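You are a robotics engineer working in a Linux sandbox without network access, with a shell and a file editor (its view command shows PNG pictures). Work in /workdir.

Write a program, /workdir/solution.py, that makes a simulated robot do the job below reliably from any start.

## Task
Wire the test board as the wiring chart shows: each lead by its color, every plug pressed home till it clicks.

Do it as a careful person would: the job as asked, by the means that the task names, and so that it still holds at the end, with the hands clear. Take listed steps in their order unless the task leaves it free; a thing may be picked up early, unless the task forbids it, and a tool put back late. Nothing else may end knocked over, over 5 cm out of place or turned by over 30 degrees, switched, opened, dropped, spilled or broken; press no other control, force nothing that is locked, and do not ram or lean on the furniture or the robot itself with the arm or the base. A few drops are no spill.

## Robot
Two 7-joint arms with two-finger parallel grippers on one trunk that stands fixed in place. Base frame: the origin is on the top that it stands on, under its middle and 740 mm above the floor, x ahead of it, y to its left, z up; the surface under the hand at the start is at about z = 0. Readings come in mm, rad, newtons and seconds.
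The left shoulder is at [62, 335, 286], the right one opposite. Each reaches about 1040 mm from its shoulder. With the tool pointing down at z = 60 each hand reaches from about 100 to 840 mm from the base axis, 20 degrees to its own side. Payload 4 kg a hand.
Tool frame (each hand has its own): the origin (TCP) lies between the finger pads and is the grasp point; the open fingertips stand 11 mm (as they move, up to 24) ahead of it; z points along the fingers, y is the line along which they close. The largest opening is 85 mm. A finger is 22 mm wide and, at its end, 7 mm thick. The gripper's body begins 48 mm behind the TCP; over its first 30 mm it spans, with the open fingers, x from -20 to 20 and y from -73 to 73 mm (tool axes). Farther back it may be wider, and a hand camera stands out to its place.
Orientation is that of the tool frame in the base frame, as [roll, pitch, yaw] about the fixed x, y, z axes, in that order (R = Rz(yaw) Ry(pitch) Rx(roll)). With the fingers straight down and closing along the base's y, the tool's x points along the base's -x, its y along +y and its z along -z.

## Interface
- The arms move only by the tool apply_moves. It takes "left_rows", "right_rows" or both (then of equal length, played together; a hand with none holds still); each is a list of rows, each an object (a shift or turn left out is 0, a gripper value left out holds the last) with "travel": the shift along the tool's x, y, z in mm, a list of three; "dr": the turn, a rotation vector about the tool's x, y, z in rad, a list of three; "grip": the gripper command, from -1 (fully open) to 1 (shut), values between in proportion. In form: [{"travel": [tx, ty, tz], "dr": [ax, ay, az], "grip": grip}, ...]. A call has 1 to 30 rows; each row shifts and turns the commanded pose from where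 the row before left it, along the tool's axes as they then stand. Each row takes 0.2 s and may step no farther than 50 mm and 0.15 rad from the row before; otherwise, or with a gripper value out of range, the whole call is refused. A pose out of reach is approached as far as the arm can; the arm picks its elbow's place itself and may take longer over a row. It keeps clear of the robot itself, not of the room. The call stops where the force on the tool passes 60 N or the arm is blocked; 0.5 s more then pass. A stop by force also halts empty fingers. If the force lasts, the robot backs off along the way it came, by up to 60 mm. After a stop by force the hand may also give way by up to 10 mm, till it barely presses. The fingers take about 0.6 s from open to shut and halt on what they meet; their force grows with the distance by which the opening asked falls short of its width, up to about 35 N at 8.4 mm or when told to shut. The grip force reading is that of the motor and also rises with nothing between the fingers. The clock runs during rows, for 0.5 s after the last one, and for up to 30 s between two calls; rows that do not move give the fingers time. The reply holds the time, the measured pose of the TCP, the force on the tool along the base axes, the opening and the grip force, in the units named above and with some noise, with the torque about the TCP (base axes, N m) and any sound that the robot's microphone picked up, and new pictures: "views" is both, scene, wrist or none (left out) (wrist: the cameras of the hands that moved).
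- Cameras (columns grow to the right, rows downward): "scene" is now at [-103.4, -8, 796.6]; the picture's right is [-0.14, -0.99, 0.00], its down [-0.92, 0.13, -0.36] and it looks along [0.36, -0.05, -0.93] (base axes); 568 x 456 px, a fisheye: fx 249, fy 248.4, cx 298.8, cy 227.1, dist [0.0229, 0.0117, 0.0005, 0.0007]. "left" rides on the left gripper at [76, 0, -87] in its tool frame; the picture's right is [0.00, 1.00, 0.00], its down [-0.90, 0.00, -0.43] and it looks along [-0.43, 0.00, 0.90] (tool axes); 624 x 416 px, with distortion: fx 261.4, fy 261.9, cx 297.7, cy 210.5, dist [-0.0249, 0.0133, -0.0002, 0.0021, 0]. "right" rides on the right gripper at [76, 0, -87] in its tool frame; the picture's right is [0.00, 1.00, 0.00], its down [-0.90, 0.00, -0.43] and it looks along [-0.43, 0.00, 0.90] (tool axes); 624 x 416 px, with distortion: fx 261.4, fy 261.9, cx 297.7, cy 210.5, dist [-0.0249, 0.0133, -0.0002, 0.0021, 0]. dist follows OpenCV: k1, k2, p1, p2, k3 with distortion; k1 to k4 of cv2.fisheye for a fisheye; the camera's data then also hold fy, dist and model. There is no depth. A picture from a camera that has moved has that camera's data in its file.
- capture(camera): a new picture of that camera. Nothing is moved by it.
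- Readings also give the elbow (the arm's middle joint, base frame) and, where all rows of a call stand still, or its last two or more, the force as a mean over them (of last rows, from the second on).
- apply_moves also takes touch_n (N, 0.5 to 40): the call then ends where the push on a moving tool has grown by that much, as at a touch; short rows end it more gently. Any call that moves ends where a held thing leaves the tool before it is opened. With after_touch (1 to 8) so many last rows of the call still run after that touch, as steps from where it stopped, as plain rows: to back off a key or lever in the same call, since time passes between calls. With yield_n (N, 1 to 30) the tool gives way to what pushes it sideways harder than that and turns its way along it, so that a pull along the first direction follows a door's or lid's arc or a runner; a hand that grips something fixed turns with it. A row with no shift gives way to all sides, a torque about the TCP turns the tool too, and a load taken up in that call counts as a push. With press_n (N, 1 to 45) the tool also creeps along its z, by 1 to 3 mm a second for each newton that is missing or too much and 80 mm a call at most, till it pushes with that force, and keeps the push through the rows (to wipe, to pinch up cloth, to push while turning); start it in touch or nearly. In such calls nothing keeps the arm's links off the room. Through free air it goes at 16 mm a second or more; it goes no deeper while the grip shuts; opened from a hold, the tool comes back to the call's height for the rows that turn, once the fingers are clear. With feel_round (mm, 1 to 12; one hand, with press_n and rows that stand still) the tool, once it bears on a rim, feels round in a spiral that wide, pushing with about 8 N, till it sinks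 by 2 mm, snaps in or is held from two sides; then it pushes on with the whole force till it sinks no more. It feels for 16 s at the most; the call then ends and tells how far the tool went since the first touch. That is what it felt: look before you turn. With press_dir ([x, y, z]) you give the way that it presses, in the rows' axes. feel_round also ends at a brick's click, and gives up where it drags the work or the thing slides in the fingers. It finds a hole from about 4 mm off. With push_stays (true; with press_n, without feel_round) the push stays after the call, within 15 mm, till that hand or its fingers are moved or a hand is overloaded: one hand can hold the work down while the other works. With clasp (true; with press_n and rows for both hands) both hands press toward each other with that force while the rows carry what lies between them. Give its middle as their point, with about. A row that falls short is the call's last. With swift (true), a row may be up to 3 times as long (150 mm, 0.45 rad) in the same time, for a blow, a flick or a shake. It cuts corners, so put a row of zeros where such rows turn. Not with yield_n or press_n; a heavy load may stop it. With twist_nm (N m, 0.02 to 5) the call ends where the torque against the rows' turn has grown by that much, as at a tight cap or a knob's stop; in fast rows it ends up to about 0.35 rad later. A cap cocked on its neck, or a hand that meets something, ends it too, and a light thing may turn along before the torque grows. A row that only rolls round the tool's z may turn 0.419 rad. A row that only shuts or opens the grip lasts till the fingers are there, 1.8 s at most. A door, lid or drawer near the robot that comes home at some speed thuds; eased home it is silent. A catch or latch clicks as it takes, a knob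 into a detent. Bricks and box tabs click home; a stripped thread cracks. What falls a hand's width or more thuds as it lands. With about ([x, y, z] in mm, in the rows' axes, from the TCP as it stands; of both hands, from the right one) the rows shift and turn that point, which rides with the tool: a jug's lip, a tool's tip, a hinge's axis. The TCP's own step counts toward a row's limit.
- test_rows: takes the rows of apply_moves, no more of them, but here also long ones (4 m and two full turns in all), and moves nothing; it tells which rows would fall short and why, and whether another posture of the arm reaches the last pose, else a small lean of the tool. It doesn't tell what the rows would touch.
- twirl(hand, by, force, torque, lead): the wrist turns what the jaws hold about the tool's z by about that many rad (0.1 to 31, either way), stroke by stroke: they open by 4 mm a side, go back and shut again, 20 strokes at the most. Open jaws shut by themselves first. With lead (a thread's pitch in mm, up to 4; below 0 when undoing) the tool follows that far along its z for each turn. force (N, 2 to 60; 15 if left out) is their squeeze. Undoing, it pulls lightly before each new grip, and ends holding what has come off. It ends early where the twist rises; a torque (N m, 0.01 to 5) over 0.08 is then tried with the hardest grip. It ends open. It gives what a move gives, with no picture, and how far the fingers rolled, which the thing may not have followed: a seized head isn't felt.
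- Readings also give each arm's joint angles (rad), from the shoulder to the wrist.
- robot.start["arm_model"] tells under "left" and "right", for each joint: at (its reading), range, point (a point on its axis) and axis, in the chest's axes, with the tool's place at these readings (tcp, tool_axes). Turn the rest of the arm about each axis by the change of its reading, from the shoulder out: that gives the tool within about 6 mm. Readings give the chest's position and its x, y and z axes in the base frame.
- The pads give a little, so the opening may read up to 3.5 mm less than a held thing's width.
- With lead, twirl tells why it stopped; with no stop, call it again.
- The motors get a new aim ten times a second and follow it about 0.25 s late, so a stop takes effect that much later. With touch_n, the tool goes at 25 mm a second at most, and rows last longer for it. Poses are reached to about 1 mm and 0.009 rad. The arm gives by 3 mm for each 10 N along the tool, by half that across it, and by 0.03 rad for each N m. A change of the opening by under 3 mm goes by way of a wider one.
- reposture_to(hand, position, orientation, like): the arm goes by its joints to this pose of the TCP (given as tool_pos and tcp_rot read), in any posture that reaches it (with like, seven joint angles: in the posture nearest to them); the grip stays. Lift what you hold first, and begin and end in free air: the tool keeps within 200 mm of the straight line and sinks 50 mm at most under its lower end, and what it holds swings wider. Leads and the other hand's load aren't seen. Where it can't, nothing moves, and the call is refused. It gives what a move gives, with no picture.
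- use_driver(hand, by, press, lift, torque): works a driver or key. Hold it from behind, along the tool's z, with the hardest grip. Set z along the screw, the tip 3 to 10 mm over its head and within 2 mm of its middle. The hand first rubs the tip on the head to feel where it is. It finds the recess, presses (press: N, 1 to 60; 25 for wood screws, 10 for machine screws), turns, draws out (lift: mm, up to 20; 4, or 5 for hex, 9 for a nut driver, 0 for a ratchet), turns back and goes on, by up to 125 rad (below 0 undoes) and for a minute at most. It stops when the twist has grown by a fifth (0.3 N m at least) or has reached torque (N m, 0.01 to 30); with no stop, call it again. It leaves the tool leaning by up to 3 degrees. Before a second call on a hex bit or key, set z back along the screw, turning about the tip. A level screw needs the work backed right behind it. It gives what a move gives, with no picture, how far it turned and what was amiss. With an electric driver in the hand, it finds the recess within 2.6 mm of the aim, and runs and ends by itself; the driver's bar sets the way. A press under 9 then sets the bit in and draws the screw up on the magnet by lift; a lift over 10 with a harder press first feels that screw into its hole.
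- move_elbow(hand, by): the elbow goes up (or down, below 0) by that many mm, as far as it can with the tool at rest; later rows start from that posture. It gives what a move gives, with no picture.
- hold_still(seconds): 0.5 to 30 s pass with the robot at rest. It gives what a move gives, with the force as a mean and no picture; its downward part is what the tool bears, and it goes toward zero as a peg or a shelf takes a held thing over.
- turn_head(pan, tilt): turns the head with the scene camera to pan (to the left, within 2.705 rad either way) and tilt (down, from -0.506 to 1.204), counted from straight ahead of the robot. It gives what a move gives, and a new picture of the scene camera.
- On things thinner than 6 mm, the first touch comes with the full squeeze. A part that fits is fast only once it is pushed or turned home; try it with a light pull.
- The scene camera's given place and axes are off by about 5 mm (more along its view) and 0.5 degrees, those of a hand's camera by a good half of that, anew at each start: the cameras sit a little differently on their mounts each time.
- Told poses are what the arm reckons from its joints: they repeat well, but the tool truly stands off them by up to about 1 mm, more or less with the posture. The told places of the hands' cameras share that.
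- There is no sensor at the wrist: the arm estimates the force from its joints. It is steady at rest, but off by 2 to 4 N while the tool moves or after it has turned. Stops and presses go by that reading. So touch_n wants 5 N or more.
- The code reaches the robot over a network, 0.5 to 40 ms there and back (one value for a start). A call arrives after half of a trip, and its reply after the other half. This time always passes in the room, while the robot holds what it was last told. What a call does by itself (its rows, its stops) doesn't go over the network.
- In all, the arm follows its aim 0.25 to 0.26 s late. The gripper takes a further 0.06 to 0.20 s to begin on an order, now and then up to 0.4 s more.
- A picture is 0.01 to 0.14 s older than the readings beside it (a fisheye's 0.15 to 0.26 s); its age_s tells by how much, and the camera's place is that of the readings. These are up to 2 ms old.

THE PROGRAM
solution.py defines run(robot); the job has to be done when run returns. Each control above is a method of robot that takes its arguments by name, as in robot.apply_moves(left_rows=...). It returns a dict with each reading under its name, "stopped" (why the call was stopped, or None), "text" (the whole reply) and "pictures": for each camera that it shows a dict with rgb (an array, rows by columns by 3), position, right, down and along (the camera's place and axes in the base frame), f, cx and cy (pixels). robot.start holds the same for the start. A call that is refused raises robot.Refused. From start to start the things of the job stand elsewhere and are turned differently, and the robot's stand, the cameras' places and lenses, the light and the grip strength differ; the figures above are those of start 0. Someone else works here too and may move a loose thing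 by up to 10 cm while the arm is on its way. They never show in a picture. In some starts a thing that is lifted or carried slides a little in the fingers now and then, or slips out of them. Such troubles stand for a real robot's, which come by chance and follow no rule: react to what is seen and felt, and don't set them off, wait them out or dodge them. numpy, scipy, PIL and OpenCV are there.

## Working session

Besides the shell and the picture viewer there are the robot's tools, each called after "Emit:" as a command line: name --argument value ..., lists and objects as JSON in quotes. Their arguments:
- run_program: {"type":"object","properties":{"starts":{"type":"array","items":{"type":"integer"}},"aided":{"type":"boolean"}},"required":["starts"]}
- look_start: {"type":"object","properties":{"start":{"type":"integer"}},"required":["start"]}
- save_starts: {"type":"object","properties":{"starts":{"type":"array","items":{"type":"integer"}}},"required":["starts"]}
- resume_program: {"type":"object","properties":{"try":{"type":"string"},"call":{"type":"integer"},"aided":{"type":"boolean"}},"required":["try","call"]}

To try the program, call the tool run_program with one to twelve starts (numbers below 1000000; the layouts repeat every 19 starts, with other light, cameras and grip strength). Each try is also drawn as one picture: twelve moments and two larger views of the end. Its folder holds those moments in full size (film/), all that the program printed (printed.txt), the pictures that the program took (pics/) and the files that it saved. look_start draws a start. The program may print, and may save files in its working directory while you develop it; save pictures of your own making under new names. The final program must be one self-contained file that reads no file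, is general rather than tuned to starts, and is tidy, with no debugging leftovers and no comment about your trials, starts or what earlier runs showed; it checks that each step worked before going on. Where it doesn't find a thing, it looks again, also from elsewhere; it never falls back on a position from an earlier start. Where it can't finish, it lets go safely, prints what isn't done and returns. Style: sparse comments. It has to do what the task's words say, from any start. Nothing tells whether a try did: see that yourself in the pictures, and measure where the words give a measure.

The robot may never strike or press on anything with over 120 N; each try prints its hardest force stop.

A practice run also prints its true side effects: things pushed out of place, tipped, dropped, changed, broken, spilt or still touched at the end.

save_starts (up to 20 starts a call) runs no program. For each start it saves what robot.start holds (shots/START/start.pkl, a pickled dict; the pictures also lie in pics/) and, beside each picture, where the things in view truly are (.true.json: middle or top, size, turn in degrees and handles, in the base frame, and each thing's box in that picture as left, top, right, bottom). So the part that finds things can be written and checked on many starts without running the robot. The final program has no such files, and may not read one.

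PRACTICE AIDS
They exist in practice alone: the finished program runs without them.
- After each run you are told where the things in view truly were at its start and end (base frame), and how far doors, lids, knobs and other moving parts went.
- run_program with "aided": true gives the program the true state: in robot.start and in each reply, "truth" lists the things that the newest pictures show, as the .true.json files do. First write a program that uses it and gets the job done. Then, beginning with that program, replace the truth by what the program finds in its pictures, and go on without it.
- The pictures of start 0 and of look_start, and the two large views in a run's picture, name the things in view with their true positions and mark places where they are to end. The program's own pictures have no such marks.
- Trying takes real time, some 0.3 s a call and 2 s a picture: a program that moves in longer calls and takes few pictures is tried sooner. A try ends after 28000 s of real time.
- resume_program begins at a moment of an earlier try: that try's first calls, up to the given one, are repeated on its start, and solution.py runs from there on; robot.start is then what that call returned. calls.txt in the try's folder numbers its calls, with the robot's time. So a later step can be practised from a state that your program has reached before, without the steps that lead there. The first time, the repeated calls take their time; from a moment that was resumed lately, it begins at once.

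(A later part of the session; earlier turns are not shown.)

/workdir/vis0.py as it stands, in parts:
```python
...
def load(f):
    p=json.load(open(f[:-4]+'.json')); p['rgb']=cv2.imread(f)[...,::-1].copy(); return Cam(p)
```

View /workdir/v/a.png

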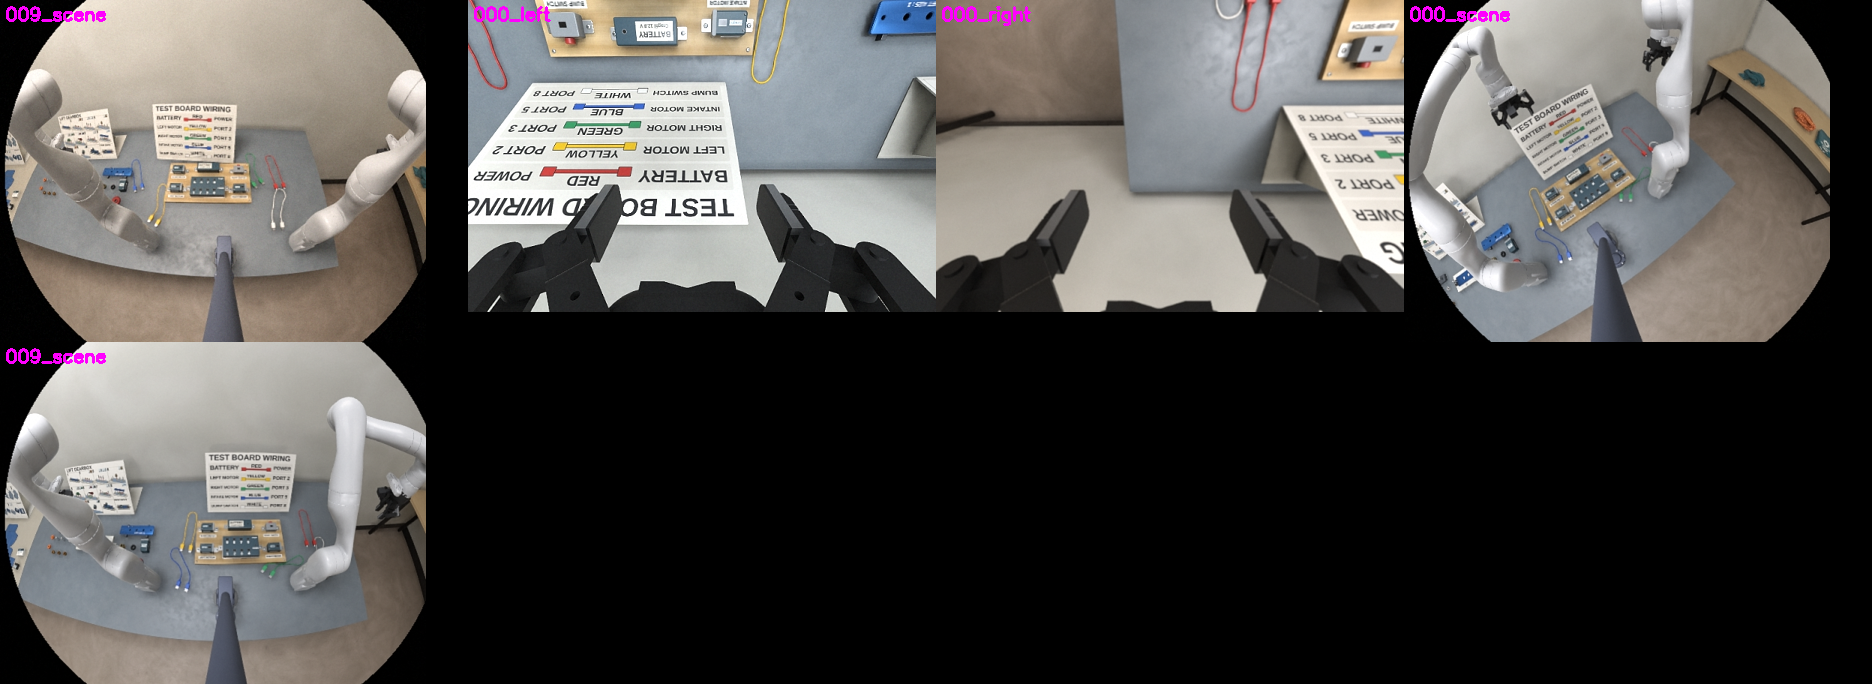

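```bash
cd /workdir && ls -la . src runs && cat src/a_head.py
```

```text
.:
total 112
drwxr-xr-x  8 agent agent  4096 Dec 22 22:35 .
drwxr-xr-x 22 root  root   4096 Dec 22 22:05 ..
-rw-r--r--  1 agent agent   783 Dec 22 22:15 ba.pkl
-rw-r--r--  1 agent agent  2880 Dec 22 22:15 ba.py
-rw-r--r--  1 agent agent  2340 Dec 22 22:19 base0.py
-rw-r--r--  1 agent agent  1508 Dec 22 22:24 boards.pkl
-rw-r--r--  1 agent agent  1589 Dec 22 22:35 collect.py
-rw-r--r--  1 agent agent  2266 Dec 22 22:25 feas.py
-rw-r--r--  1 agent agent  1679 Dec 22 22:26 model0.py
-rw-r--r--  1 agent agent   824 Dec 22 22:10 mont.py
drwxr-xr-x  2 agent agent  4096 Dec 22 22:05 pics
drwxr-xr-x 11 agent agent  4096 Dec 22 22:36 runs
drwxr-xr-x 22 agent agent  4096 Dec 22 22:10 shots
-rw-r--r--  1 agent agent 28083 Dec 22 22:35 solution.py
drwxr-xr-x  2 agent agent  4096 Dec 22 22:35 src
drwxr-xr-x  3 agent agent  4096 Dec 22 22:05 start0
-rw-r--r--  1 agent agent   349 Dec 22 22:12 sv.py
-rw-r--r--  1 agent agent   237 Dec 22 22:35 t1.py
-rw-r--r--  1 agent agent   626 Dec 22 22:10 tr.py
drwxr-xr-x  2 agent agent  4096 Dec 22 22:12 v
-rw-r--r--  1 agent agent  1870 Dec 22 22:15 vis0.py

runs:
total 44
drwxr-xr-x 11 agent agent 4096 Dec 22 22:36 .
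drwxr-xr-x  8 agent agent 4096 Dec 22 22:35 ..
drwxr-xr-x  4 agent agent 4096 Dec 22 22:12 002_start0
drwxr-xr-x  4 agent agent 4096 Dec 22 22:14 003_start0
drwxr-xr-x  4 agent agent 4096 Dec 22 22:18 004_start0
drwxr-xr-x  4 agent agent 4096 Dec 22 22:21 005_start0
drwxr-xr-x  4 agent agent 4096 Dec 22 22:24 006_start0
drwxr-xr-x  4 agent agent 4096 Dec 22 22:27 007_start0
drwxr-xr-x  4 agent agent 4096 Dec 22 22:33 008_start0
drwxr-xr-x  4 agent agent 4096 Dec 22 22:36 009_start10
drwxr-xr-x  4 agent agent 4096 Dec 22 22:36 009_start6

src:
total 44
drwxr-xr-x 2 agent agent  4096 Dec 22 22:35 .
drwxr-xr-x 8 agent agent  4096 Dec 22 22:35 ..
-rw-r--r-- 1 agent agent  2944 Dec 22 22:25 a_head.py
-rw-r--r-- 1 agent agent  8713 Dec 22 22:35 b_kin.py
-rw-r--r-- 1 agent agent  4706 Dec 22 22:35 c_cam.py
-rw-r--r-- 1 agent agent 10131 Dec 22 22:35 e_arm.py
"""Wires the test board as its chart shows. Lengths are in mm, angles in degrees unless said otherwise."""
import cv2
import numpy as np
from scipy import ndimage
from scipy.optimize import least_squares
from scipy.spatial import cKDTree
from scipy.spatial.transform import Rotation

X, Y, Z = np.eye(3)
DOWN = np.diag([-1.0, 1.0, -1.0])
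SIDE = {"left": 1, "right": -1}

# The board's parts, from its middle: x away from the robot, y to the left, z above the table.
BOARD_SIZE = np.array([220.0, 410.0, 12.0])
SOCKETS = {
    "PORT 1": (-58, 60, 42), "PORT 2": (-58, 29, 42), "PORT 3": (-58, -2, 42), "PORT 4": (-58, -33, 42),
    "PORT 5": (-5, 60, 42), "PORT 6": (-5, 29, 42), "PORT 7": (-5, -2, 42), "PORT 8": (-5, -33, 42),
    "POWER": (-36, -64, 42), "BATTERY": (72, -38, 44), "BUMP SWITCH": (60, -150, 38),
    "LEFT MOTOR": (-45, 137, 45), "RIGHT MOTOR": (-45, -163, 45), "INTAKE MOTOR": (60, 137, 45),
}
ROUND_SOCKETS = ("POWER", "BATTERY")
HOUSINGS = [  # middle, size, height of the top
    ((-35, 0), (98, 158), 42), ((72, 0), (45, 111), 44), ((65, -150), (50, 50), 38),
    ((-45, 150), (38, 61), 45), ((-45, -150), (38, 61), 45), ((60, 150), (38, 61), 45),
]

# A plug's frame: the origin in the middle of its body, x toward its tip, y across its width.
BODY = np.array([11.5, 8.0, 7.0])
BLADE = np.array([6.0, 6.0, 4.0])
PIN = np.array([4.5, 2.5, 2.5])
SLEEVE_LENGTH = 12.0


def turn(axis, degrees):
    return Rotation.from_rotvec(np.multiply.outer(np.radians(degrees), axis)).as_matrix()


def rotvec(matrix):
    return Rotation.from_matrix(matrix).as_rotvec()


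def spin(vector):
    return Rotation.from_rotvec(vector).as_matrix()


def norm(v):
    return np.linalg.norm(v, axis=-1)


def unit(v):
    return v / np.maximum(norm(v), 1e-9)[..., None]


def heading(v):
    return np.degrees(np.arctan2(v[1], v[0]))


def leaning(yaw, lean):
    """Tool axes with the wrist leaning toward the given heading and the camera on the other side."""
    return turn(Z, yaw) @ turn(Y, lean) @ DOWN


class Pose:
    def __init__(self, p, R=np.eye(3)):
        self.p, self.R = np.array(p, float), np.array(R, float)

    def __call__(self, points):
        return np.asarray(points, float) @ self.R.T + self.p

    def __matmul__(self, other):
        return Pose(self(other.p), self.R @ other.R)

    def local(self, points):
        return (np.asarray(points, float) - self.p) @ self.R

    def inverse(self):
        return Pose(-self.p @ self.R, self.R.T)

    def shifted(self, by):
        return Pose(self.p + by, self.R)

    def nudged(self, step):
        return self @ Pose(step[:3], spin(step[3:6]))

    def toward(self, other, share):
        return Pose(self.p + share * (other.p - self.p), self.R @ spin(share * rotvec(self.R.T @ other.R)))

    def gap(self, other):
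        return norm(other.p - self.p), np.degrees(norm(rotvec(self.R.T @ other.R)))


class Trouble(Exception):
    """A step that didn't work."""
```

```bash
cd /workdir && cat src/b_kin.py src/c_cam.py
```

```text
# ---------------------------------------------------------------- arms and obstacles

class Linkage:
    """Kinematics of one arm, for many postures at once. Joint angles are in rad."""

    def __init__(self, start, hand):
        model = start["arm_model"][hand]
        chest = Pose(start["chest position"], np.array(start["chest axes"]).T)
        self.side = SIDE[hand]
        self.low, self.high = np.array(model["range"]).T
        self.points = chest(model["point"] + [model["tcp"]])
        self.axes = unit(np.array(model["axis"]) @ chest.R.T)
        self.tool = Rotation.from_matrix(chest.R @ np.array(model["tool_axes"]).T).as_matrix()
        self.points, self.axes, self.tool = (a[0] for a in self.forward(-np.array([model["at"]])))
        self.shoulder = np.r_[self.points[0, :2], self.points[1, 2]]
        self.upper, self.fore, self.hand = np.diff(self.points[[1, 3, 5, 7], 2])
        self.signs = np.sign(self.axes[:, 1] + self.axes[:, 2])

    def forward(self, q):
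        R = np.broadcast_to(np.eye(3), (len(q), 3, 3))
        points, axes = [np.broadcast_to(self.points[0], (len(q), 3))], []
        for j in range(7):
            axes.append(R @ self.axes[j])
            R = R @ spin(q[:, j, None] * self.axes[j])
            points.append(points[-1] + R @ (self.points[j + 1] - self.points[j]))
        return np.stack(points, 1), np.stack(axes, 1), R @ self.tool

    def pose(self, q):
        points, _, R = self.forward(np.array([q], float))
        return Pose(points[0, 7], R[0])

    def postures(self, pose, swivels):
        """Joint angles for a pose, with the elbow swung outward from the top by each swivel, and which of them exist."""
        reach = pose.p - self.hand * pose.R[:, 2] - self.shoulder
        far, along = norm(reach), unit(reach)
        if not 245 < far < self.upper + self.fore - 8:
            return np.zeros((len(swivels), 7)), np.zeros(len(swivels), bool)
        ahead = (self.upper ** 2 - self.fore ** 2 + far ** 2) / (2 * far)
        out = turn(along, -self.side * np.asarray(swivels, float)) @ unit(Z - along[2] * along)
        elbow = ahead * along + np.sqrt(self.upper ** 2 - ahead ** 2) * out

        def aim(frame, direction):
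            d = np.einsum("nij,ni->nj", frame, np.broadcast_to(direction, elbow.shape))
            a, b = np.arctan2(d[:, 1], d[:, 0]), np.arccos(np.clip(d[:, 2], -1, 1))
            return [a, b], frame @ turn(Z, np.degrees(a)) @ turn(Y, np.degrees(b))

        q, frame = [], np.broadcast_to(np.eye(3), (len(swivels), 3, 3))
        for direction in (unit(elbow), unit(reach - elbow), pose.R[:, 2]):
            pair, frame = aim(frame, direction)
            q += pair
        rest = frame.transpose(0, 2, 1) @ pose.R @ self.tool.T
        q = np.stack(q + [np.arctan2(rest[:, 1, 0], rest[:, 0, 0])], 1) * self.signs
        for _ in range(4):
            points, axes, R = self.forward(q)
            miss = np.c_[(pose.p - points[:, 7]) / 300, rotvec(pose.R @ R.transpose(0, 2, 1))]
            J = np.concatenate([np.cross(axes, points[:, 7:] - points[:, :7]) / 300, axes], 2)
            q = q + (J @ np.linalg.solve(J.transpose(0, 2, 1) @ J + 1e-4 * np.eye(6), miss[..., None]))[..., 0]
        q = (q + np.pi) % (2 * np.pi) - np.pi
        return q, norm(miss) < 0.003

    def slack(self, q):
        return np.minimum(q - self.low, self.high - q).min(-1)

    def spheres(self, q):
        """Centres along the upper arm, the forearm and the wrist."""
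        points = self.forward(q)[0]
        share = np.linspace(0, 1, 7)[1:, None]
        return np.concatenate([points[:, None, a] + share * (points[:, None, b] - points[:, None, a])
                               for a, b in ((1, 3), (3, 5))], 1)


def box_distance(points, pose, half):
    d = np.abs(pose.local(points)) - half
    return norm(np.maximum(d, 0)) + np.minimum(d.max(-1), 0)


def rod_distance(points, a, b):
    a, b = np.asarray(a, float), np.asarray(b, float)
    share = np.clip((points - a) @ (b - a) / ((b - a) @ (b - a)), 0, 1)
    return norm(points - a - share[..., None] * (b - a))


def box_skin(low, high, step):
    grid = np.stack(np.meshgrid(*[np.linspace(a, b, int(np.ceil((b - a) / step)) + 1) for a, b in zip(low, high)]), -1)
    grid = grid.reshape(-1, 3)
    return grid[((grid == low) | (grid == high)).any(1)]


def finger_reach(gap):
    return np.sqrt(57.0 ** 2 - (gap / 2 - 5) ** 2) - 32.7


def hand_boxes(gap):
    """Opposite corners of the fingertips (the first two boxes), the linkage and the housing, in the tool frame."""
    tip, half = finger_reach(gap), gap / 2
    one = np.array([[[-11, half, tip - 24], [11, half + 8, tip]],
                    [[-11, half, tip - 38], [11, half + 14, tip - 24]],
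                    [[-14, half - gap / 8, tip - 62], [14, half + 32, tip - 38]],
                    [[-20, 0, -98], [20, max(66, half + 32), min(tip - 62, -44)]]], float)
    both = np.stack([one, np.sort(one * [1, -1, 1], axis=1)], 1).reshape(-1, 2, 3)
    return np.r_[both, [[[-55, -22, -123], [-30, 22, -81]]]]


def finger_points(gap):
    return np.concatenate([box_skin(*box, 4) for box in hand_boxes(gap)[:2]])


def hand_spheres(gap):
    """The hand behind its fingertips, the cameras and the wrist, as centres and radii in the tool frame."""
    skin = np.concatenate([box_skin(*box, 16) for box in hand_boxes(gap)[2:]])
    balls = [(0, 0, z, 46) for z in range(-130, -290, -26)] + [(0, 0, -309, 64), (82, 0, -99, 24), (55, 0, -113, 8)]
    balls = np.array(balls + [(52, y, z, 28) for y in (-28, 0, 28) for z in (-165, -190)], float)
    return np.r_[skin, balls[:, :3]], np.r_[np.zeros(len(skin)), balls[:, 3]]


def trunk_distance(points):
    return np.min([rod_distance(points, (-5, 0, 100), (-110, 0, 790)) - 26, norm(points - (-110, 0, 810)) - 80,
                   box_distance(points, Pose((-25, 0, 95)), (108, 30, 12)),
                   rod_distance(points, (0, 0, -20), (0, 0, 20)) - 66]
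                  + [rod_distance(points, (60, y, 0), (60, y, 286)) - 55 for y in (-330, 330)], 0)


class Room:
    """The obstacles seen so far."""
    CHART = np.array([97.0, 210.0, 265.0])
    CELL, CORNER, CELLS = 4.0, np.array([-100.0, -900.0]), (250, 450)

    def __init__(self):
        self.board = self.chart = None
        self.wall = np.inf
        self.layers = []
        self.seated = {}

    @classmethod
    def grid(cls, z=0.0):
        i, j = np.indices(cls.CELLS)
        return np.stack([cls.CORNER[0] + cls.CELL * i, cls.CORNER[1] + cls.CELL * j, np.full(i.shape, z)], -1)

    @classmethod
    def lookup(cls, plan, points):
        where = np.moveaxis((points[..., :2] - cls.CORNER) / cls.CELL, -1, 0)
        return ndimage.map_coordinates(plan, where, order=1, mode="nearest")

    def add_layer(self, taken, height):
        if taken.any():
            self.layers.append(((ndimage.distance_transform_edt(~taken) - 0.5) * self.CELL, height))

    def socket(self, name):
        return self.board(SOCKETS[name])

    def board_distance(self, points):
        local = self.board.local(points)
        parts = [((0, 0), BOARD_SIZE[:2], BOARD_SIZE[2])] + HOUSINGS
        return np.min([box_distance(local, Pose((*middle, 0)), (size[0] / 2, size[1] / 2, top))
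                       for middle, size, top in parts], 0)

    def chart_distance(self, points):
        x, y, z = np.moveaxis(self.chart.local(points), -1, 0)
        depth, width, height = self.CHART
        return np.max([abs(y) - width, ((abs(x) - depth) * height + z * depth) / np.hypot(depth, height), z - height], 0)

    def distance(self, points):
        """To the nearest thing that stands on the table or behind it."""
        near = [self.wall - points[..., 0]]
        if self.board is None or self.chart is None:
            return np.minimum(near[0], points[..., 2] - self.CHART[2])
        near += [self.board_distance(points), self.chart_distance(points) - 4]
        for plan, height in self.layers:
            aside, above = self.lookup(plan, points), points[..., 2] - height
            near.append(np.where((aside > 0) & (above > 0), np.hypot(aside, above), np.maximum(aside, above)))
        for name in self.seated:
            near.append(box_distance(points, Pose(self.socket(name), self.board.R), (BODY[2], BODY[1], 2 * BODY[0])))
            near.append(rod_distance(points, self.socket(name), self.socket(name) + 38 * Z) - 3)
        return np.min(near, 0)

    def headroom(self, points):
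        """To the space in which leads may lie or arch."""
        over = points[..., 2] - 45
        if self.board is None:
            return over
        return np.minimum(over, box_distance(points, self.board, (*BOARD_SIZE[:2] / 2, 115 if self.seated else 70)))


# ---------------------------------------------------------------- pictures

class View:
    """A picture with its camera. The mount's error is a shift and a turn in the camera's axes."""

    def __init__(self, picture, mount=np.zeros(6)):
        axes = np.array([picture["right"], picture["down"], picture["along"]], float).T
        self.told = Pose(picture["position"], Rotation.from_matrix(axes).as_matrix())
        self.pose = self.told.nudged(mount)
        self.rgb = cv2.GaussianBlur(np.asarray(picture["rgb"], np.float32), (0, 0), 0.6)
        self.focal = np.array([picture["f"], picture.get("fy", picture["f"])], float)
        self.centre = np.array([picture["cx"], picture["cy"]], float)
        self.dist = np.array(picture.get("dist", np.zeros(5)), float)
        self.fisheye = picture.get("model") == "fisheye"
        self.open = np.ones(self.rgb.shape[:2], np.float32)

    def project(self, points):
        local, d = self.pose.local(points), self.dist
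        x, y = np.moveaxis(np.clip(local[..., :2] / np.maximum(local[..., 2:], 1.0), -8, 8), -1, 0)
        r2 = x * x + y * y + 1e-12
        if self.fisheye:
            t = np.arctan(np.sqrt(r2))
            k = t * np.polyval([*d[::-1], 1], t * t) / np.sqrt(r2)
            return np.stack([x * k, y * k], -1) * self.focal + self.centre
        k = np.polyval([d[4], d[1], d[0], 1], np.minimum(r2, 3.0))
        u = x * k + 2 * d[2] * x * y + d[3] * (r2 + 2 * x * x)
        v = y * k + 2 * d[3] * x * y + d[2] * (r2 + 2 * y * y)
        return np.stack([u, v], -1) * self.focal + self.centre

    def rays(self, pixels):
        pixels = np.asarray(pixels, float)
        K = np.array([[self.focal[0], 0, self.centre[0]], [0, self.focal[1], self.centre[1]], [0, 0, 1]])
        flat = (cv2.fisheye if self.fisheye else cv2).undistortPoints(pixels.reshape(-1, 1, 2), K, self.dist)[:, 0]
        return unit(np.c_[flat, np.ones(len(flat))] @ self.pose.R.T).reshape(*pixels.shape[:-1], 3)

    def at_height(self, pixels, z):
        rays = self.rays(pixels)
        return self.pose.p + rays * (z - self.pose.p[2]) / np.minimum(rays[..., 2:], -1e-3)

    def scale(self, point):
        """Pixels for each mm at a point."""
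        return self.focal[0] / max(self.pose.local(point)[2], 1.0)

    def colours(self, points):
        return sample(self.rgb, self.project(points))

    def sees(self, points):
        return sample(self.open, self.project(points)) > 0.99

    def hide(self, points, rim=2):
        """Marks the pixels that the hull of these points covers."""
        points = points[self.pose.local(points)[:, 2] > 5]
        if len(points) > 2:
            hull = cv2.convexHull(np.int32(np.round(self.project(points))))
            cv2.fillConvexPoly(self.open, hull, 0)
            cv2.polylines(self.open, [hull], True, 0, max(1, 2 * rim))

    def hide_rod(self, a, b, radius):
        ball = radius * unit(box_skin((-1, -1, -1), (1, 1, 1), 0.7))
        stops = np.linspace(a, b, 5)
        for start, end in zip(stops, stops[1:]):
            if self.pose.local((start + end) / 2)[2] > radius:
                self.hide(np.r_[start + ball, end + ball])


def sample(image, pixels):
    flat = np.float32(pixels).reshape(-1, 2)
    padded = np.resize(flat, (len(flat) // 512 + 1, 512, 2))
    values = cv2.remap(image, padded, None, cv2.INTER_LINEAR).reshape(-1, *image.shape[2:])
    return values[:len(flat)].reshape((*np.shape(pixels)[:-1], *image.shape[2:]))


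def ramp(values, zero, one):
    return np.clip((values - zero) / (one - zero), 0, 1).astype(np.float32)


def disc(radius):
    r = int(radius)
    return np.uint8(np.hypot(*np.mgrid[-r:r + 1, -r:r + 1]) <= radius)


def wood(rgb):
    r, g, b = np.moveaxis(np.log(rgb + 8), -1, 0)
    return ramp(r - b, 0.25, 0.42) * ramp(g - b, 0.14, 0.26) * ramp(r - g, 0.0, 0.06)


def find_board(view):
    """The board's rough pose, by matching its bare wood."""
    grid = Room.grid(BOARD_SIZE[2])
    plan = np.float32((wood(view.colours(grid)) - 0.4) * view.sees(grid))
    patch = np.stack([*np.mgrid[-66:67, -66:67] * Room.CELL, np.zeros((133, 133))], -1)
    best = (0.0, None)
    for yaw in np.arange(-60, 60, 1.0):
        local = (patch @ turn(Z, yaw))[..., :2]
        beyond = (abs(local) - BOARD_SIZE[:2] / 2).max(-1)
        shape = np.float32(2.0 * (beyond < 0) - (beyond < 20))
        for middle, size, _ in HOUSINGS:
            shape[(abs(local - middle) < np.array(size) / 2).all(-1)] = -1
        _, score, _, (j, i) = cv2.minMaxLoc(cv2.filter2D(plan, -1, shape / abs(shape).sum()))
        if score > best[0]:
            best = score, Pose(grid[i, j] * (1, 1, 0), turn(Z, yaw))
    return best[1] if best[0] > 0.15 else None
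```

```bash
cd /workdir && cat src/e_arm.py collect.py sv.py mont.py
```

```text
# ---------------------------------------------------------------- moving

class Link:
    """Passes calls to the robot and keeps its latest readings and all that it has heard."""

    def __init__(self, robot):
        self.robot, self.readings, self.sounds = robot, dict(robot.start), ""

    def call(self, control, **arguments):
        try:
            reply = getattr(self.robot, control)(**arguments)
        except self.robot.Refused as refusal:
            raise Trouble(f"{control} was refused: {refusal}") from None
        self.readings.update(reply)
        self.sounds += f" {reply.get('heard', '')}"
        return reply

    def heard(self, sound):
        return self.sounds.count(sound)


class Arm:
    SWIVELS = np.arange(-60, 76, 7.5)
    WEIGHTS = np.array([1.0, 1.0, 0.6, 0.8, 0.5, 0.6, 0.8])
    SIGHT = unit(np.array([-0.22, 0.0, 1.0]))

    def __init__(self, link, room, hand):
        self.link, self.room, self.hand, self.side = link, room, hand, SIDE[hand]
        self.linkage = Linkage(link.robot.start, hand)
        self.aim = self.pose
        self.eye = self.pose.local(link.robot.start["pictures"][hand]["position"])
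        self.mount = np.zeros(6)
        self.other = None
        self.tether = None

    def reading(self, name):
        return np.array(self.link.readings[f"{self.hand}_{name}"], float)

    @property
    def pose(self):
        return Pose(self.reading("tool_pos"), Rotation.from_euler("xyz", self.reading("tcp_rot")).as_matrix())

    @property
    def q(self):
        return self.reading("joint angles")

    @property
    def gap(self):
        return float(np.clip(self.reading("finger_gap"), 0, 85))

    def rods(self):
        points = self.linkage.forward(self.q[None])[0][0]
        return [(points[1], points[3], 58), (points[3], points[5], 58), (points[5], points[7], 80)]

    def slide(self, goal=None, gap=None, step=30.0, wait=0, **options):
        """Moves in a straight line."""
        start, goal = self.aim, goal or self.aim
        far, angle = start.gap(goal)
        count = int(np.clip(np.ceil(max(far / step, angle / 6)), 1, 30 - wait))
        stops = [start.toward(goal, k / count) for k in range(count + 1)] + [goal] * wait
        rows = [{"travel": a.local(b.p).tolist(), "dr": rotvec(a.R.T @ b.R).round(7).tolist()} for a, b in zip(stops, stops[1:])]
        if gap is not None:
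            rows[0]["grip"] = float(1 - gap / 42.5)
        reply = self.link.call("apply_moves", **{f"{self.hand}_rows": rows}, **options)
        cut_short = reply["stopped"] or "out of reach" in reply["text"] or "press_n" in options
        self.aim = self.pose if cut_short else goal
        return reply

    def reach(self, goal, **options):
        reply = self.slide(goal, **options)
        far, angle = self.pose.gap(goal)
        if far > 6 or angle > 3:
            raise Trouble(f"the {self.hand} hand fell {far:.0f} mm short ({reply['stopped'] or 'out of reach'})")
        return reply

    def look(self, reply=None):
        reply = reply or self.slide(views="wrist")
        view = View(reply["pictures"][self.hand], self.mount)
        for low, high in hand_boxes(self.gap):
            view.hide(self.pose(box_skin(low, high, 200)))
        for rod in self.other.rods() + [((60, y, 0), (60, y, 286), 54) for y in (-330, 330)]:
            view.hide_rod(*rod)
        return view

    def clearances(self, q):
        """For each posture: how far the hand is from things, the arm from things and the robot, the hand above leads."""
        points, _, R = self.linkage.forward(q)
        centres, radii = hand_spheres(self.gap)
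        keep = (radii > 0) | (np.arange(len(radii)) % 5 == 0)
        tips = np.concatenate([box_skin(*box, 200) for box in hand_boxes(self.gap)] + [[(8, 0, 42)]])
        centres, radii = np.r_[centres[keep], tips], np.r_[radii[keep], np.zeros(len(tips))]
        hand = points[:, 7:] + centres @ R.transpose(0, 2, 1)
        return np.stack([(self.room.distance(hand) - radii).min(1),
                         np.minimum(self.limb_clearance(q), (self.robot_distance(hand) - radii).min(1)),
                         (self.room.headroom(hand) - radii).min(1)], 1)

    def robot_distance(self, points):
        return np.min([trunk_distance(points)] + [rod_distance(points, a, b) - r for a, b, r in self.other.rods()], 0)

    def limb_clearance(self, q):
        limbs = self.linkage.spheres(q)[:, 2:]
        return np.minimum(self.room.distance(limbs), self.robot_distance(limbs)).min(1) - 52

    def postures(self, *poses):
        """Postures for the first pose from which the others are reached in straight lines, and how awkward each is."""
        first, good, slack = None, True, np.inf
        for pose in poses:
            q, exists = self.linkage.postures(pose, self.SWIVELS)
            first = q if first is None else first
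            slack = np.minimum(slack, self.linkage.slack(q))
            good = good & exists & (slack > 0.05) & (abs(q - first).max(1) < 1.2) & (q[:, 5] > 0.2) & (q[:, 1] > 0.08)
            if good.any():
                good[good] = self.limb_clearance(q[good]) > 22
            if not good.any():
                break
        strain = ((self.SWIVELS - 12) / 70) ** 2 + 3 * np.maximum(0.25 - slack, 0)
        return first[good], strain[good]

    def hand_clearance(self, pose, gap):
        centres, radii = hand_spheres(gap)
        centres = pose(centres)
        near = np.min([self.room.distance(centres), centres[:, 2], self.robot_distance(centres) - 12], 0)
        return (near - radii).min()

    def effort(self, a, b):
        return norm((np.asarray(a)[..., None, :] - b) * self.WEIGHTS)

    def route(self, goal):
        """Postures to pass through, or None."""
        start = self.q
        ends = np.array([start, goal])
        needed = np.minimum(self.clearances(ends).min(0) - 3, (25, 20, 0))
        tools = self.linkage.forward(ends)[0][:, 7]
        slack = np.inf if self.tether is None else max(norm(tools - self.tether).max() + 15, 240)

        def free(stops):
            path = np.concatenate([np.linspace(a, b, int(self.effort(a, b)[0] / 0.07) + 3) for a, b in zip(stops, stops[1:])])
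            tool = self.linkage.forward(path)[0][:, 7]
            if self.tether is not None and norm(tool - self.tether).max() > slack:
                return False
            return self.linkage.slack(path[1:]).min() > 0 and (self.clearances(path) >= needed).all()

        def like(q, pose):
            options = self.postures(pose)[0]
            return [options[self.effort(q, options).argmin()]] if len(options) else []

        if free([start, goal]):
            return [goal]
        a, b, middle = self.linkage.pose(start), self.linkage.pose(goal), self.linkage.pose(ends.mean(0))
        for rise in (30, 70, 120, 200):
            top = max(a.p[2], b.p[2]) + rise
            between = like(ends.mean(0), Pose((*(a.p + b.p)[:2] / 2, top), middle.R))
            up, down = like(start, Pose((*a.p[:2], top), a.R)), like(goal, Pose((*b.p[:2], top), b.R))
            for stops in (between, up + down, up + between + down):
                if free([start, *stops, goal]):
                    return [*stops, goal]
        dice = np.random.default_rng(0)
        for spread in np.linspace(0.1, 0.8, 120):
            stop = ends.mean(0) + dice.normal(0, spread, 7)
            if free([start, stop, goal]):
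                return [stop, goal]
        return None

    def travel(self, goal, postures=None):
        """Moves through free air, by the joints, to the cheapest of the postures that has a route."""
        options, costs = postures or self.postures(goal)
        problem = "no way is free"
        for k in np.argsort(self.effort(self.q, options) + costs)[:4]:
            try:
                stops = self.route(options[k])
                for stop in stops or []:
                    count = int(self.effort(self.q[:6].tolist() + [stop[6]], stop)[0] / 0.9) + 1
                    for q in np.linspace(self.q, stop, count + 1)[1:]:
                        self.swing(q, goal if np.allclose(q, options[k]) else self.linkage.pose(q))
                if stops:
                    return
            except Trouble as trouble:
                problem = trouble
        raise Trouble(f"the {self.hand} hand can't get to {goal.p.round()}: {problem}")

    def swing(self, q, pose):
        reply = self.link.call("reposture_to", hand=self.hand, position=pose.p.tolist(), like=q.tolist(),
                               orientation=Rotation.from_matrix(pose.R).as_euler("xyz").tolist())
        arrived = not reply["stopped"] and self.pose.gap(pose)[0] < 8
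        self.aim = pose if arrived else self.pose
        if not arrived:
            raise Trouble(reply["stopped"] or "it fell short")

    def viewpoint(self, target, distance, yaw, lean):
        R = leaning(yaw, lean)
        return Pose(target - R @ (distance * self.SIGHT + self.eye), R)

    def go_and_look(self, target, distance, yaw, lean, aside=0.0):
        """Looks at a point from the reachable place that is most like the one asked for."""
        changes = [(farther, swing, tip) for farther in (0, 40, 90, 150) for swing in (0, 25, -25, 55, -55, 90, -90, 135, -135, 180)
                   for tip in (0, 12, -12, 24, -24, 36)]
        for farther, swing, tip in sorted(changes, key=lambda c: c[0] / 50 + abs(c[1]) / 35 + abs(c[2]) / 15):
            goal = self.viewpoint(np.asarray(target, float), distance + farther, yaw + swing, lean + tip)
            goal = goal.shifted(aside * goal.R[:, 1])
            if self.room.headroom(goal(finger_points(self.gap))).min() < 0 or self.hand_clearance(goal, self.gap) < 20:
                continue
            postures = self.postures(goal)
            if len(postures[0]):
                self.travel(goal, postures)
                return self.look()
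        raise Trouble(f"the {self.hand} camera can't be brought to {np.round(target)}")

    def park(self):
        goal = Pose((220, 610 * self.side, 320), leaning(100 * self.side, 0))
        if self.pose.gap(goal)[0] > 10:
            self.travel(goal)

import pickle,time
def run(robot):
    link,room=Link(robot),Room()
    arms={h:Arm(link,room,h) for h in SIDE}
    arms['left'].other,arms['right'].other=arms['right'],arms['left']
    log=[]
    oc=link.call
    def call(c,**a):
        r=oc(c,**a)
        if r.get('pictures'): log.append(r)
        if r['stopped'] or 'leant' in r['text'] or 'out of reach' in r['text']: print(c,r['text'][-400:])
        return r
    link.call=call
    for arm in arms.values():
        p=arm.pose.p
        arm.slide(Pose((min(p[0],400),p[1],max(p[2],345)),arm.pose.R),gap=30)
        arm.park()
    v=View(link.call('turn_head',pan=0.0,tilt=1.0)['pictures']['scene'])
    room.board=find_board(v); print(room.board.p,heading(room.board.R[:,0]),link.readings['clock'])
    t=[t for t in log[-1]['truth'] if t['name']=='wiring chart'][0]
    room.chart=Pose(t['centre'][:2]+[0],turn(Z,t['yaw']+90)); room.wall=room.board.p[0]+365
    for arm in arms.values():
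        s=arm.side; B=room.board
        arm.look()
        L=[((250,390*s,0),400,40*s,10),(B((30,330*s,0)),400,20*s,0),(B((-20,50*s,30)),300,10*s,10),(B((-20,30*s,30)),230,0,-12),(B((-20,30*s,30)),220,90*s,20),(B((-30,30*s,30)),230,170*s,10)]
        if s>0: L.append((room.chart((-55,0,115)),280,180,30))
        for a in L:
            t=time.process_time()
            try: arm.go_and_look(*a)
            except Trouble as e: print(e)
            print(arm.hand,arm.pose.p,arm.q,link.readings['clock'],round(time.process_time()-t,1))
        arm.park()
    pickle.dump((dict(robot.start),log),open('log.pkl','wb'))
    print(' '*2000)
import sys,glob,cv2
from mont import *
out,scale,cols=sys.argv[1],float(sys.argv[2]),int(sys.argv[3])
ims=[]
for f in sys.argv[4:]:
    im=cv2.resize(cv2.imread(f)[...,::-1],None,fx=scale,fy=scale,interpolation=cv2.INTER_CUBIC)
    cv2.putText(im,f.split('/')[-1][:-4],(5,20),0,.6,(255,0,255),2); ims.append(im)
save('v/'+out+'.png',tile(ims,cols))
import pickle, numpy as np, cv2
def tile(ims, cols):
    h=max(i.shape[0] for i in ims); w=max(i.shape[1] for i in ims)
    rows=(len(ims)+cols-1)//cols
    o=np.zeros((rows*h,cols*w,3),np.uint8)
    for k,i in enumerate(ims):
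        if i.ndim==2: i=np.dstack([i]*3)
        o[k//cols*h:k//cols*h+i.shape[0],k%cols*w:k%cols*w+i.shape[1]]=i
    return o
def save(n,rgb): cv2.imwrite(n,rgb[...,::-1] if rgb.ndim==3 else rgb)
if __name__=='__main__':
  for g in range(0,20,6):
    ims=[]
    for s in range(g,min(20,g+6)):
        d=pickle.load(open(f'shots/{s}/start.pkl','rb'))
        im=d['pictures']['scene']['rgb'][40:320,110:470]
        im=cv2.resize(im,None,fx=1.8,fy=1.8,interpolation=cv2.INTER_CUBIC)
        cv2.putText(im,str(s),(5,25),0,1,(255,0,0),2)
        ims.append(im)
    save(f'v/sc{g}.png',tile(ims,3))
```

```bash
cd /workdir && python - <<'E'
import pickle,json,glob
for s in range(20):
    fs=glob.glob(f'shots/{s}/pics/*.true.json')+glob.glob(f'shots/{s}/*.true.json')
    names=set()
    for f in fs:
        d=json.load(open(f))
        d=d if isinstance(d,list) else d.get('things',d)
        for t in d: names.add(t['name'])
    print(s,len(fs),'wiring chart' in names,len(names))
print(names)
print(json.dumps(d[:3]))
E
cat tr.py
```

```text
0 3 True 10
1 3 True 11
2 3 True 10
3 3 True 11
4 3 True 11
5 3 True 11
6 3 True 10
7 3 True 11
8 3 True 11
9 3 True 10
10 3 True 11
11 3 True 10
12 3 True 11
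13 3 True 11
14 3 True 11
15 3 True 11
16 3 True 10
17 3 True 11
18 3 True 11
19 3 True 10
{'green plug', 'yellow plug', 'yellow lead', 'blue plug', 'white lead', 'red lead', 'wiring chart', 'red plug', 'blue lead', 'green lead'}
[{"name": "red lead", "centre": [346.0, -381.0, 3.0], "corners": [[253.0, -380.0, 7.0], [416.0, -413.0, 2.0], [426.0, -383.0, 2.0], [263.0, -340.0, 7.0]], "top_z": 7.0}, {"name": "red plug", "centre": [243.0, -335.0, 7.0], "size": [16.0, 14.0, 44.0], "yaw": -104.0, "tilt": 90, "foot_top_z": [0.0, 14.0]}, {"name": "red plug", "centre": [233.0, -376.0, 7.0], "size": [16.0, 14.0, 44.0], "yaw": -104.0, "tilt": 90, "foot_top_z": [0.0, 14.0]}]
import json,pickle
for s in range(20):
    seen={}
    for c in ['scene','left','right']:
        for t in json.load(open(f'shots/{s}/pics/000_{c}.true.json'))['things']:
            seen[(t['name'],tuple(t.get('centre',t.get('top',[]))))]=t
    d=pickle.load(open(f'shots/{s}/start.pkl','rb'))
    print(s,'L',d['left_tool_pos'],'R',d['right_tool_pos'],d['head pan, tilt'],[ (d['pictures'][c]['f'],d['pictures'][c]['rgb'].shape[:2]) for c in ('scene','left')])
    print('   ','; '.join(f"{k[0].replace(' plug','')} {[int(x) for x in k[1]]} {t.get('yaw'):.0f}/{t.get('tilt')}" for k,t in seen.items() if 'lead' not in k[0]))
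```

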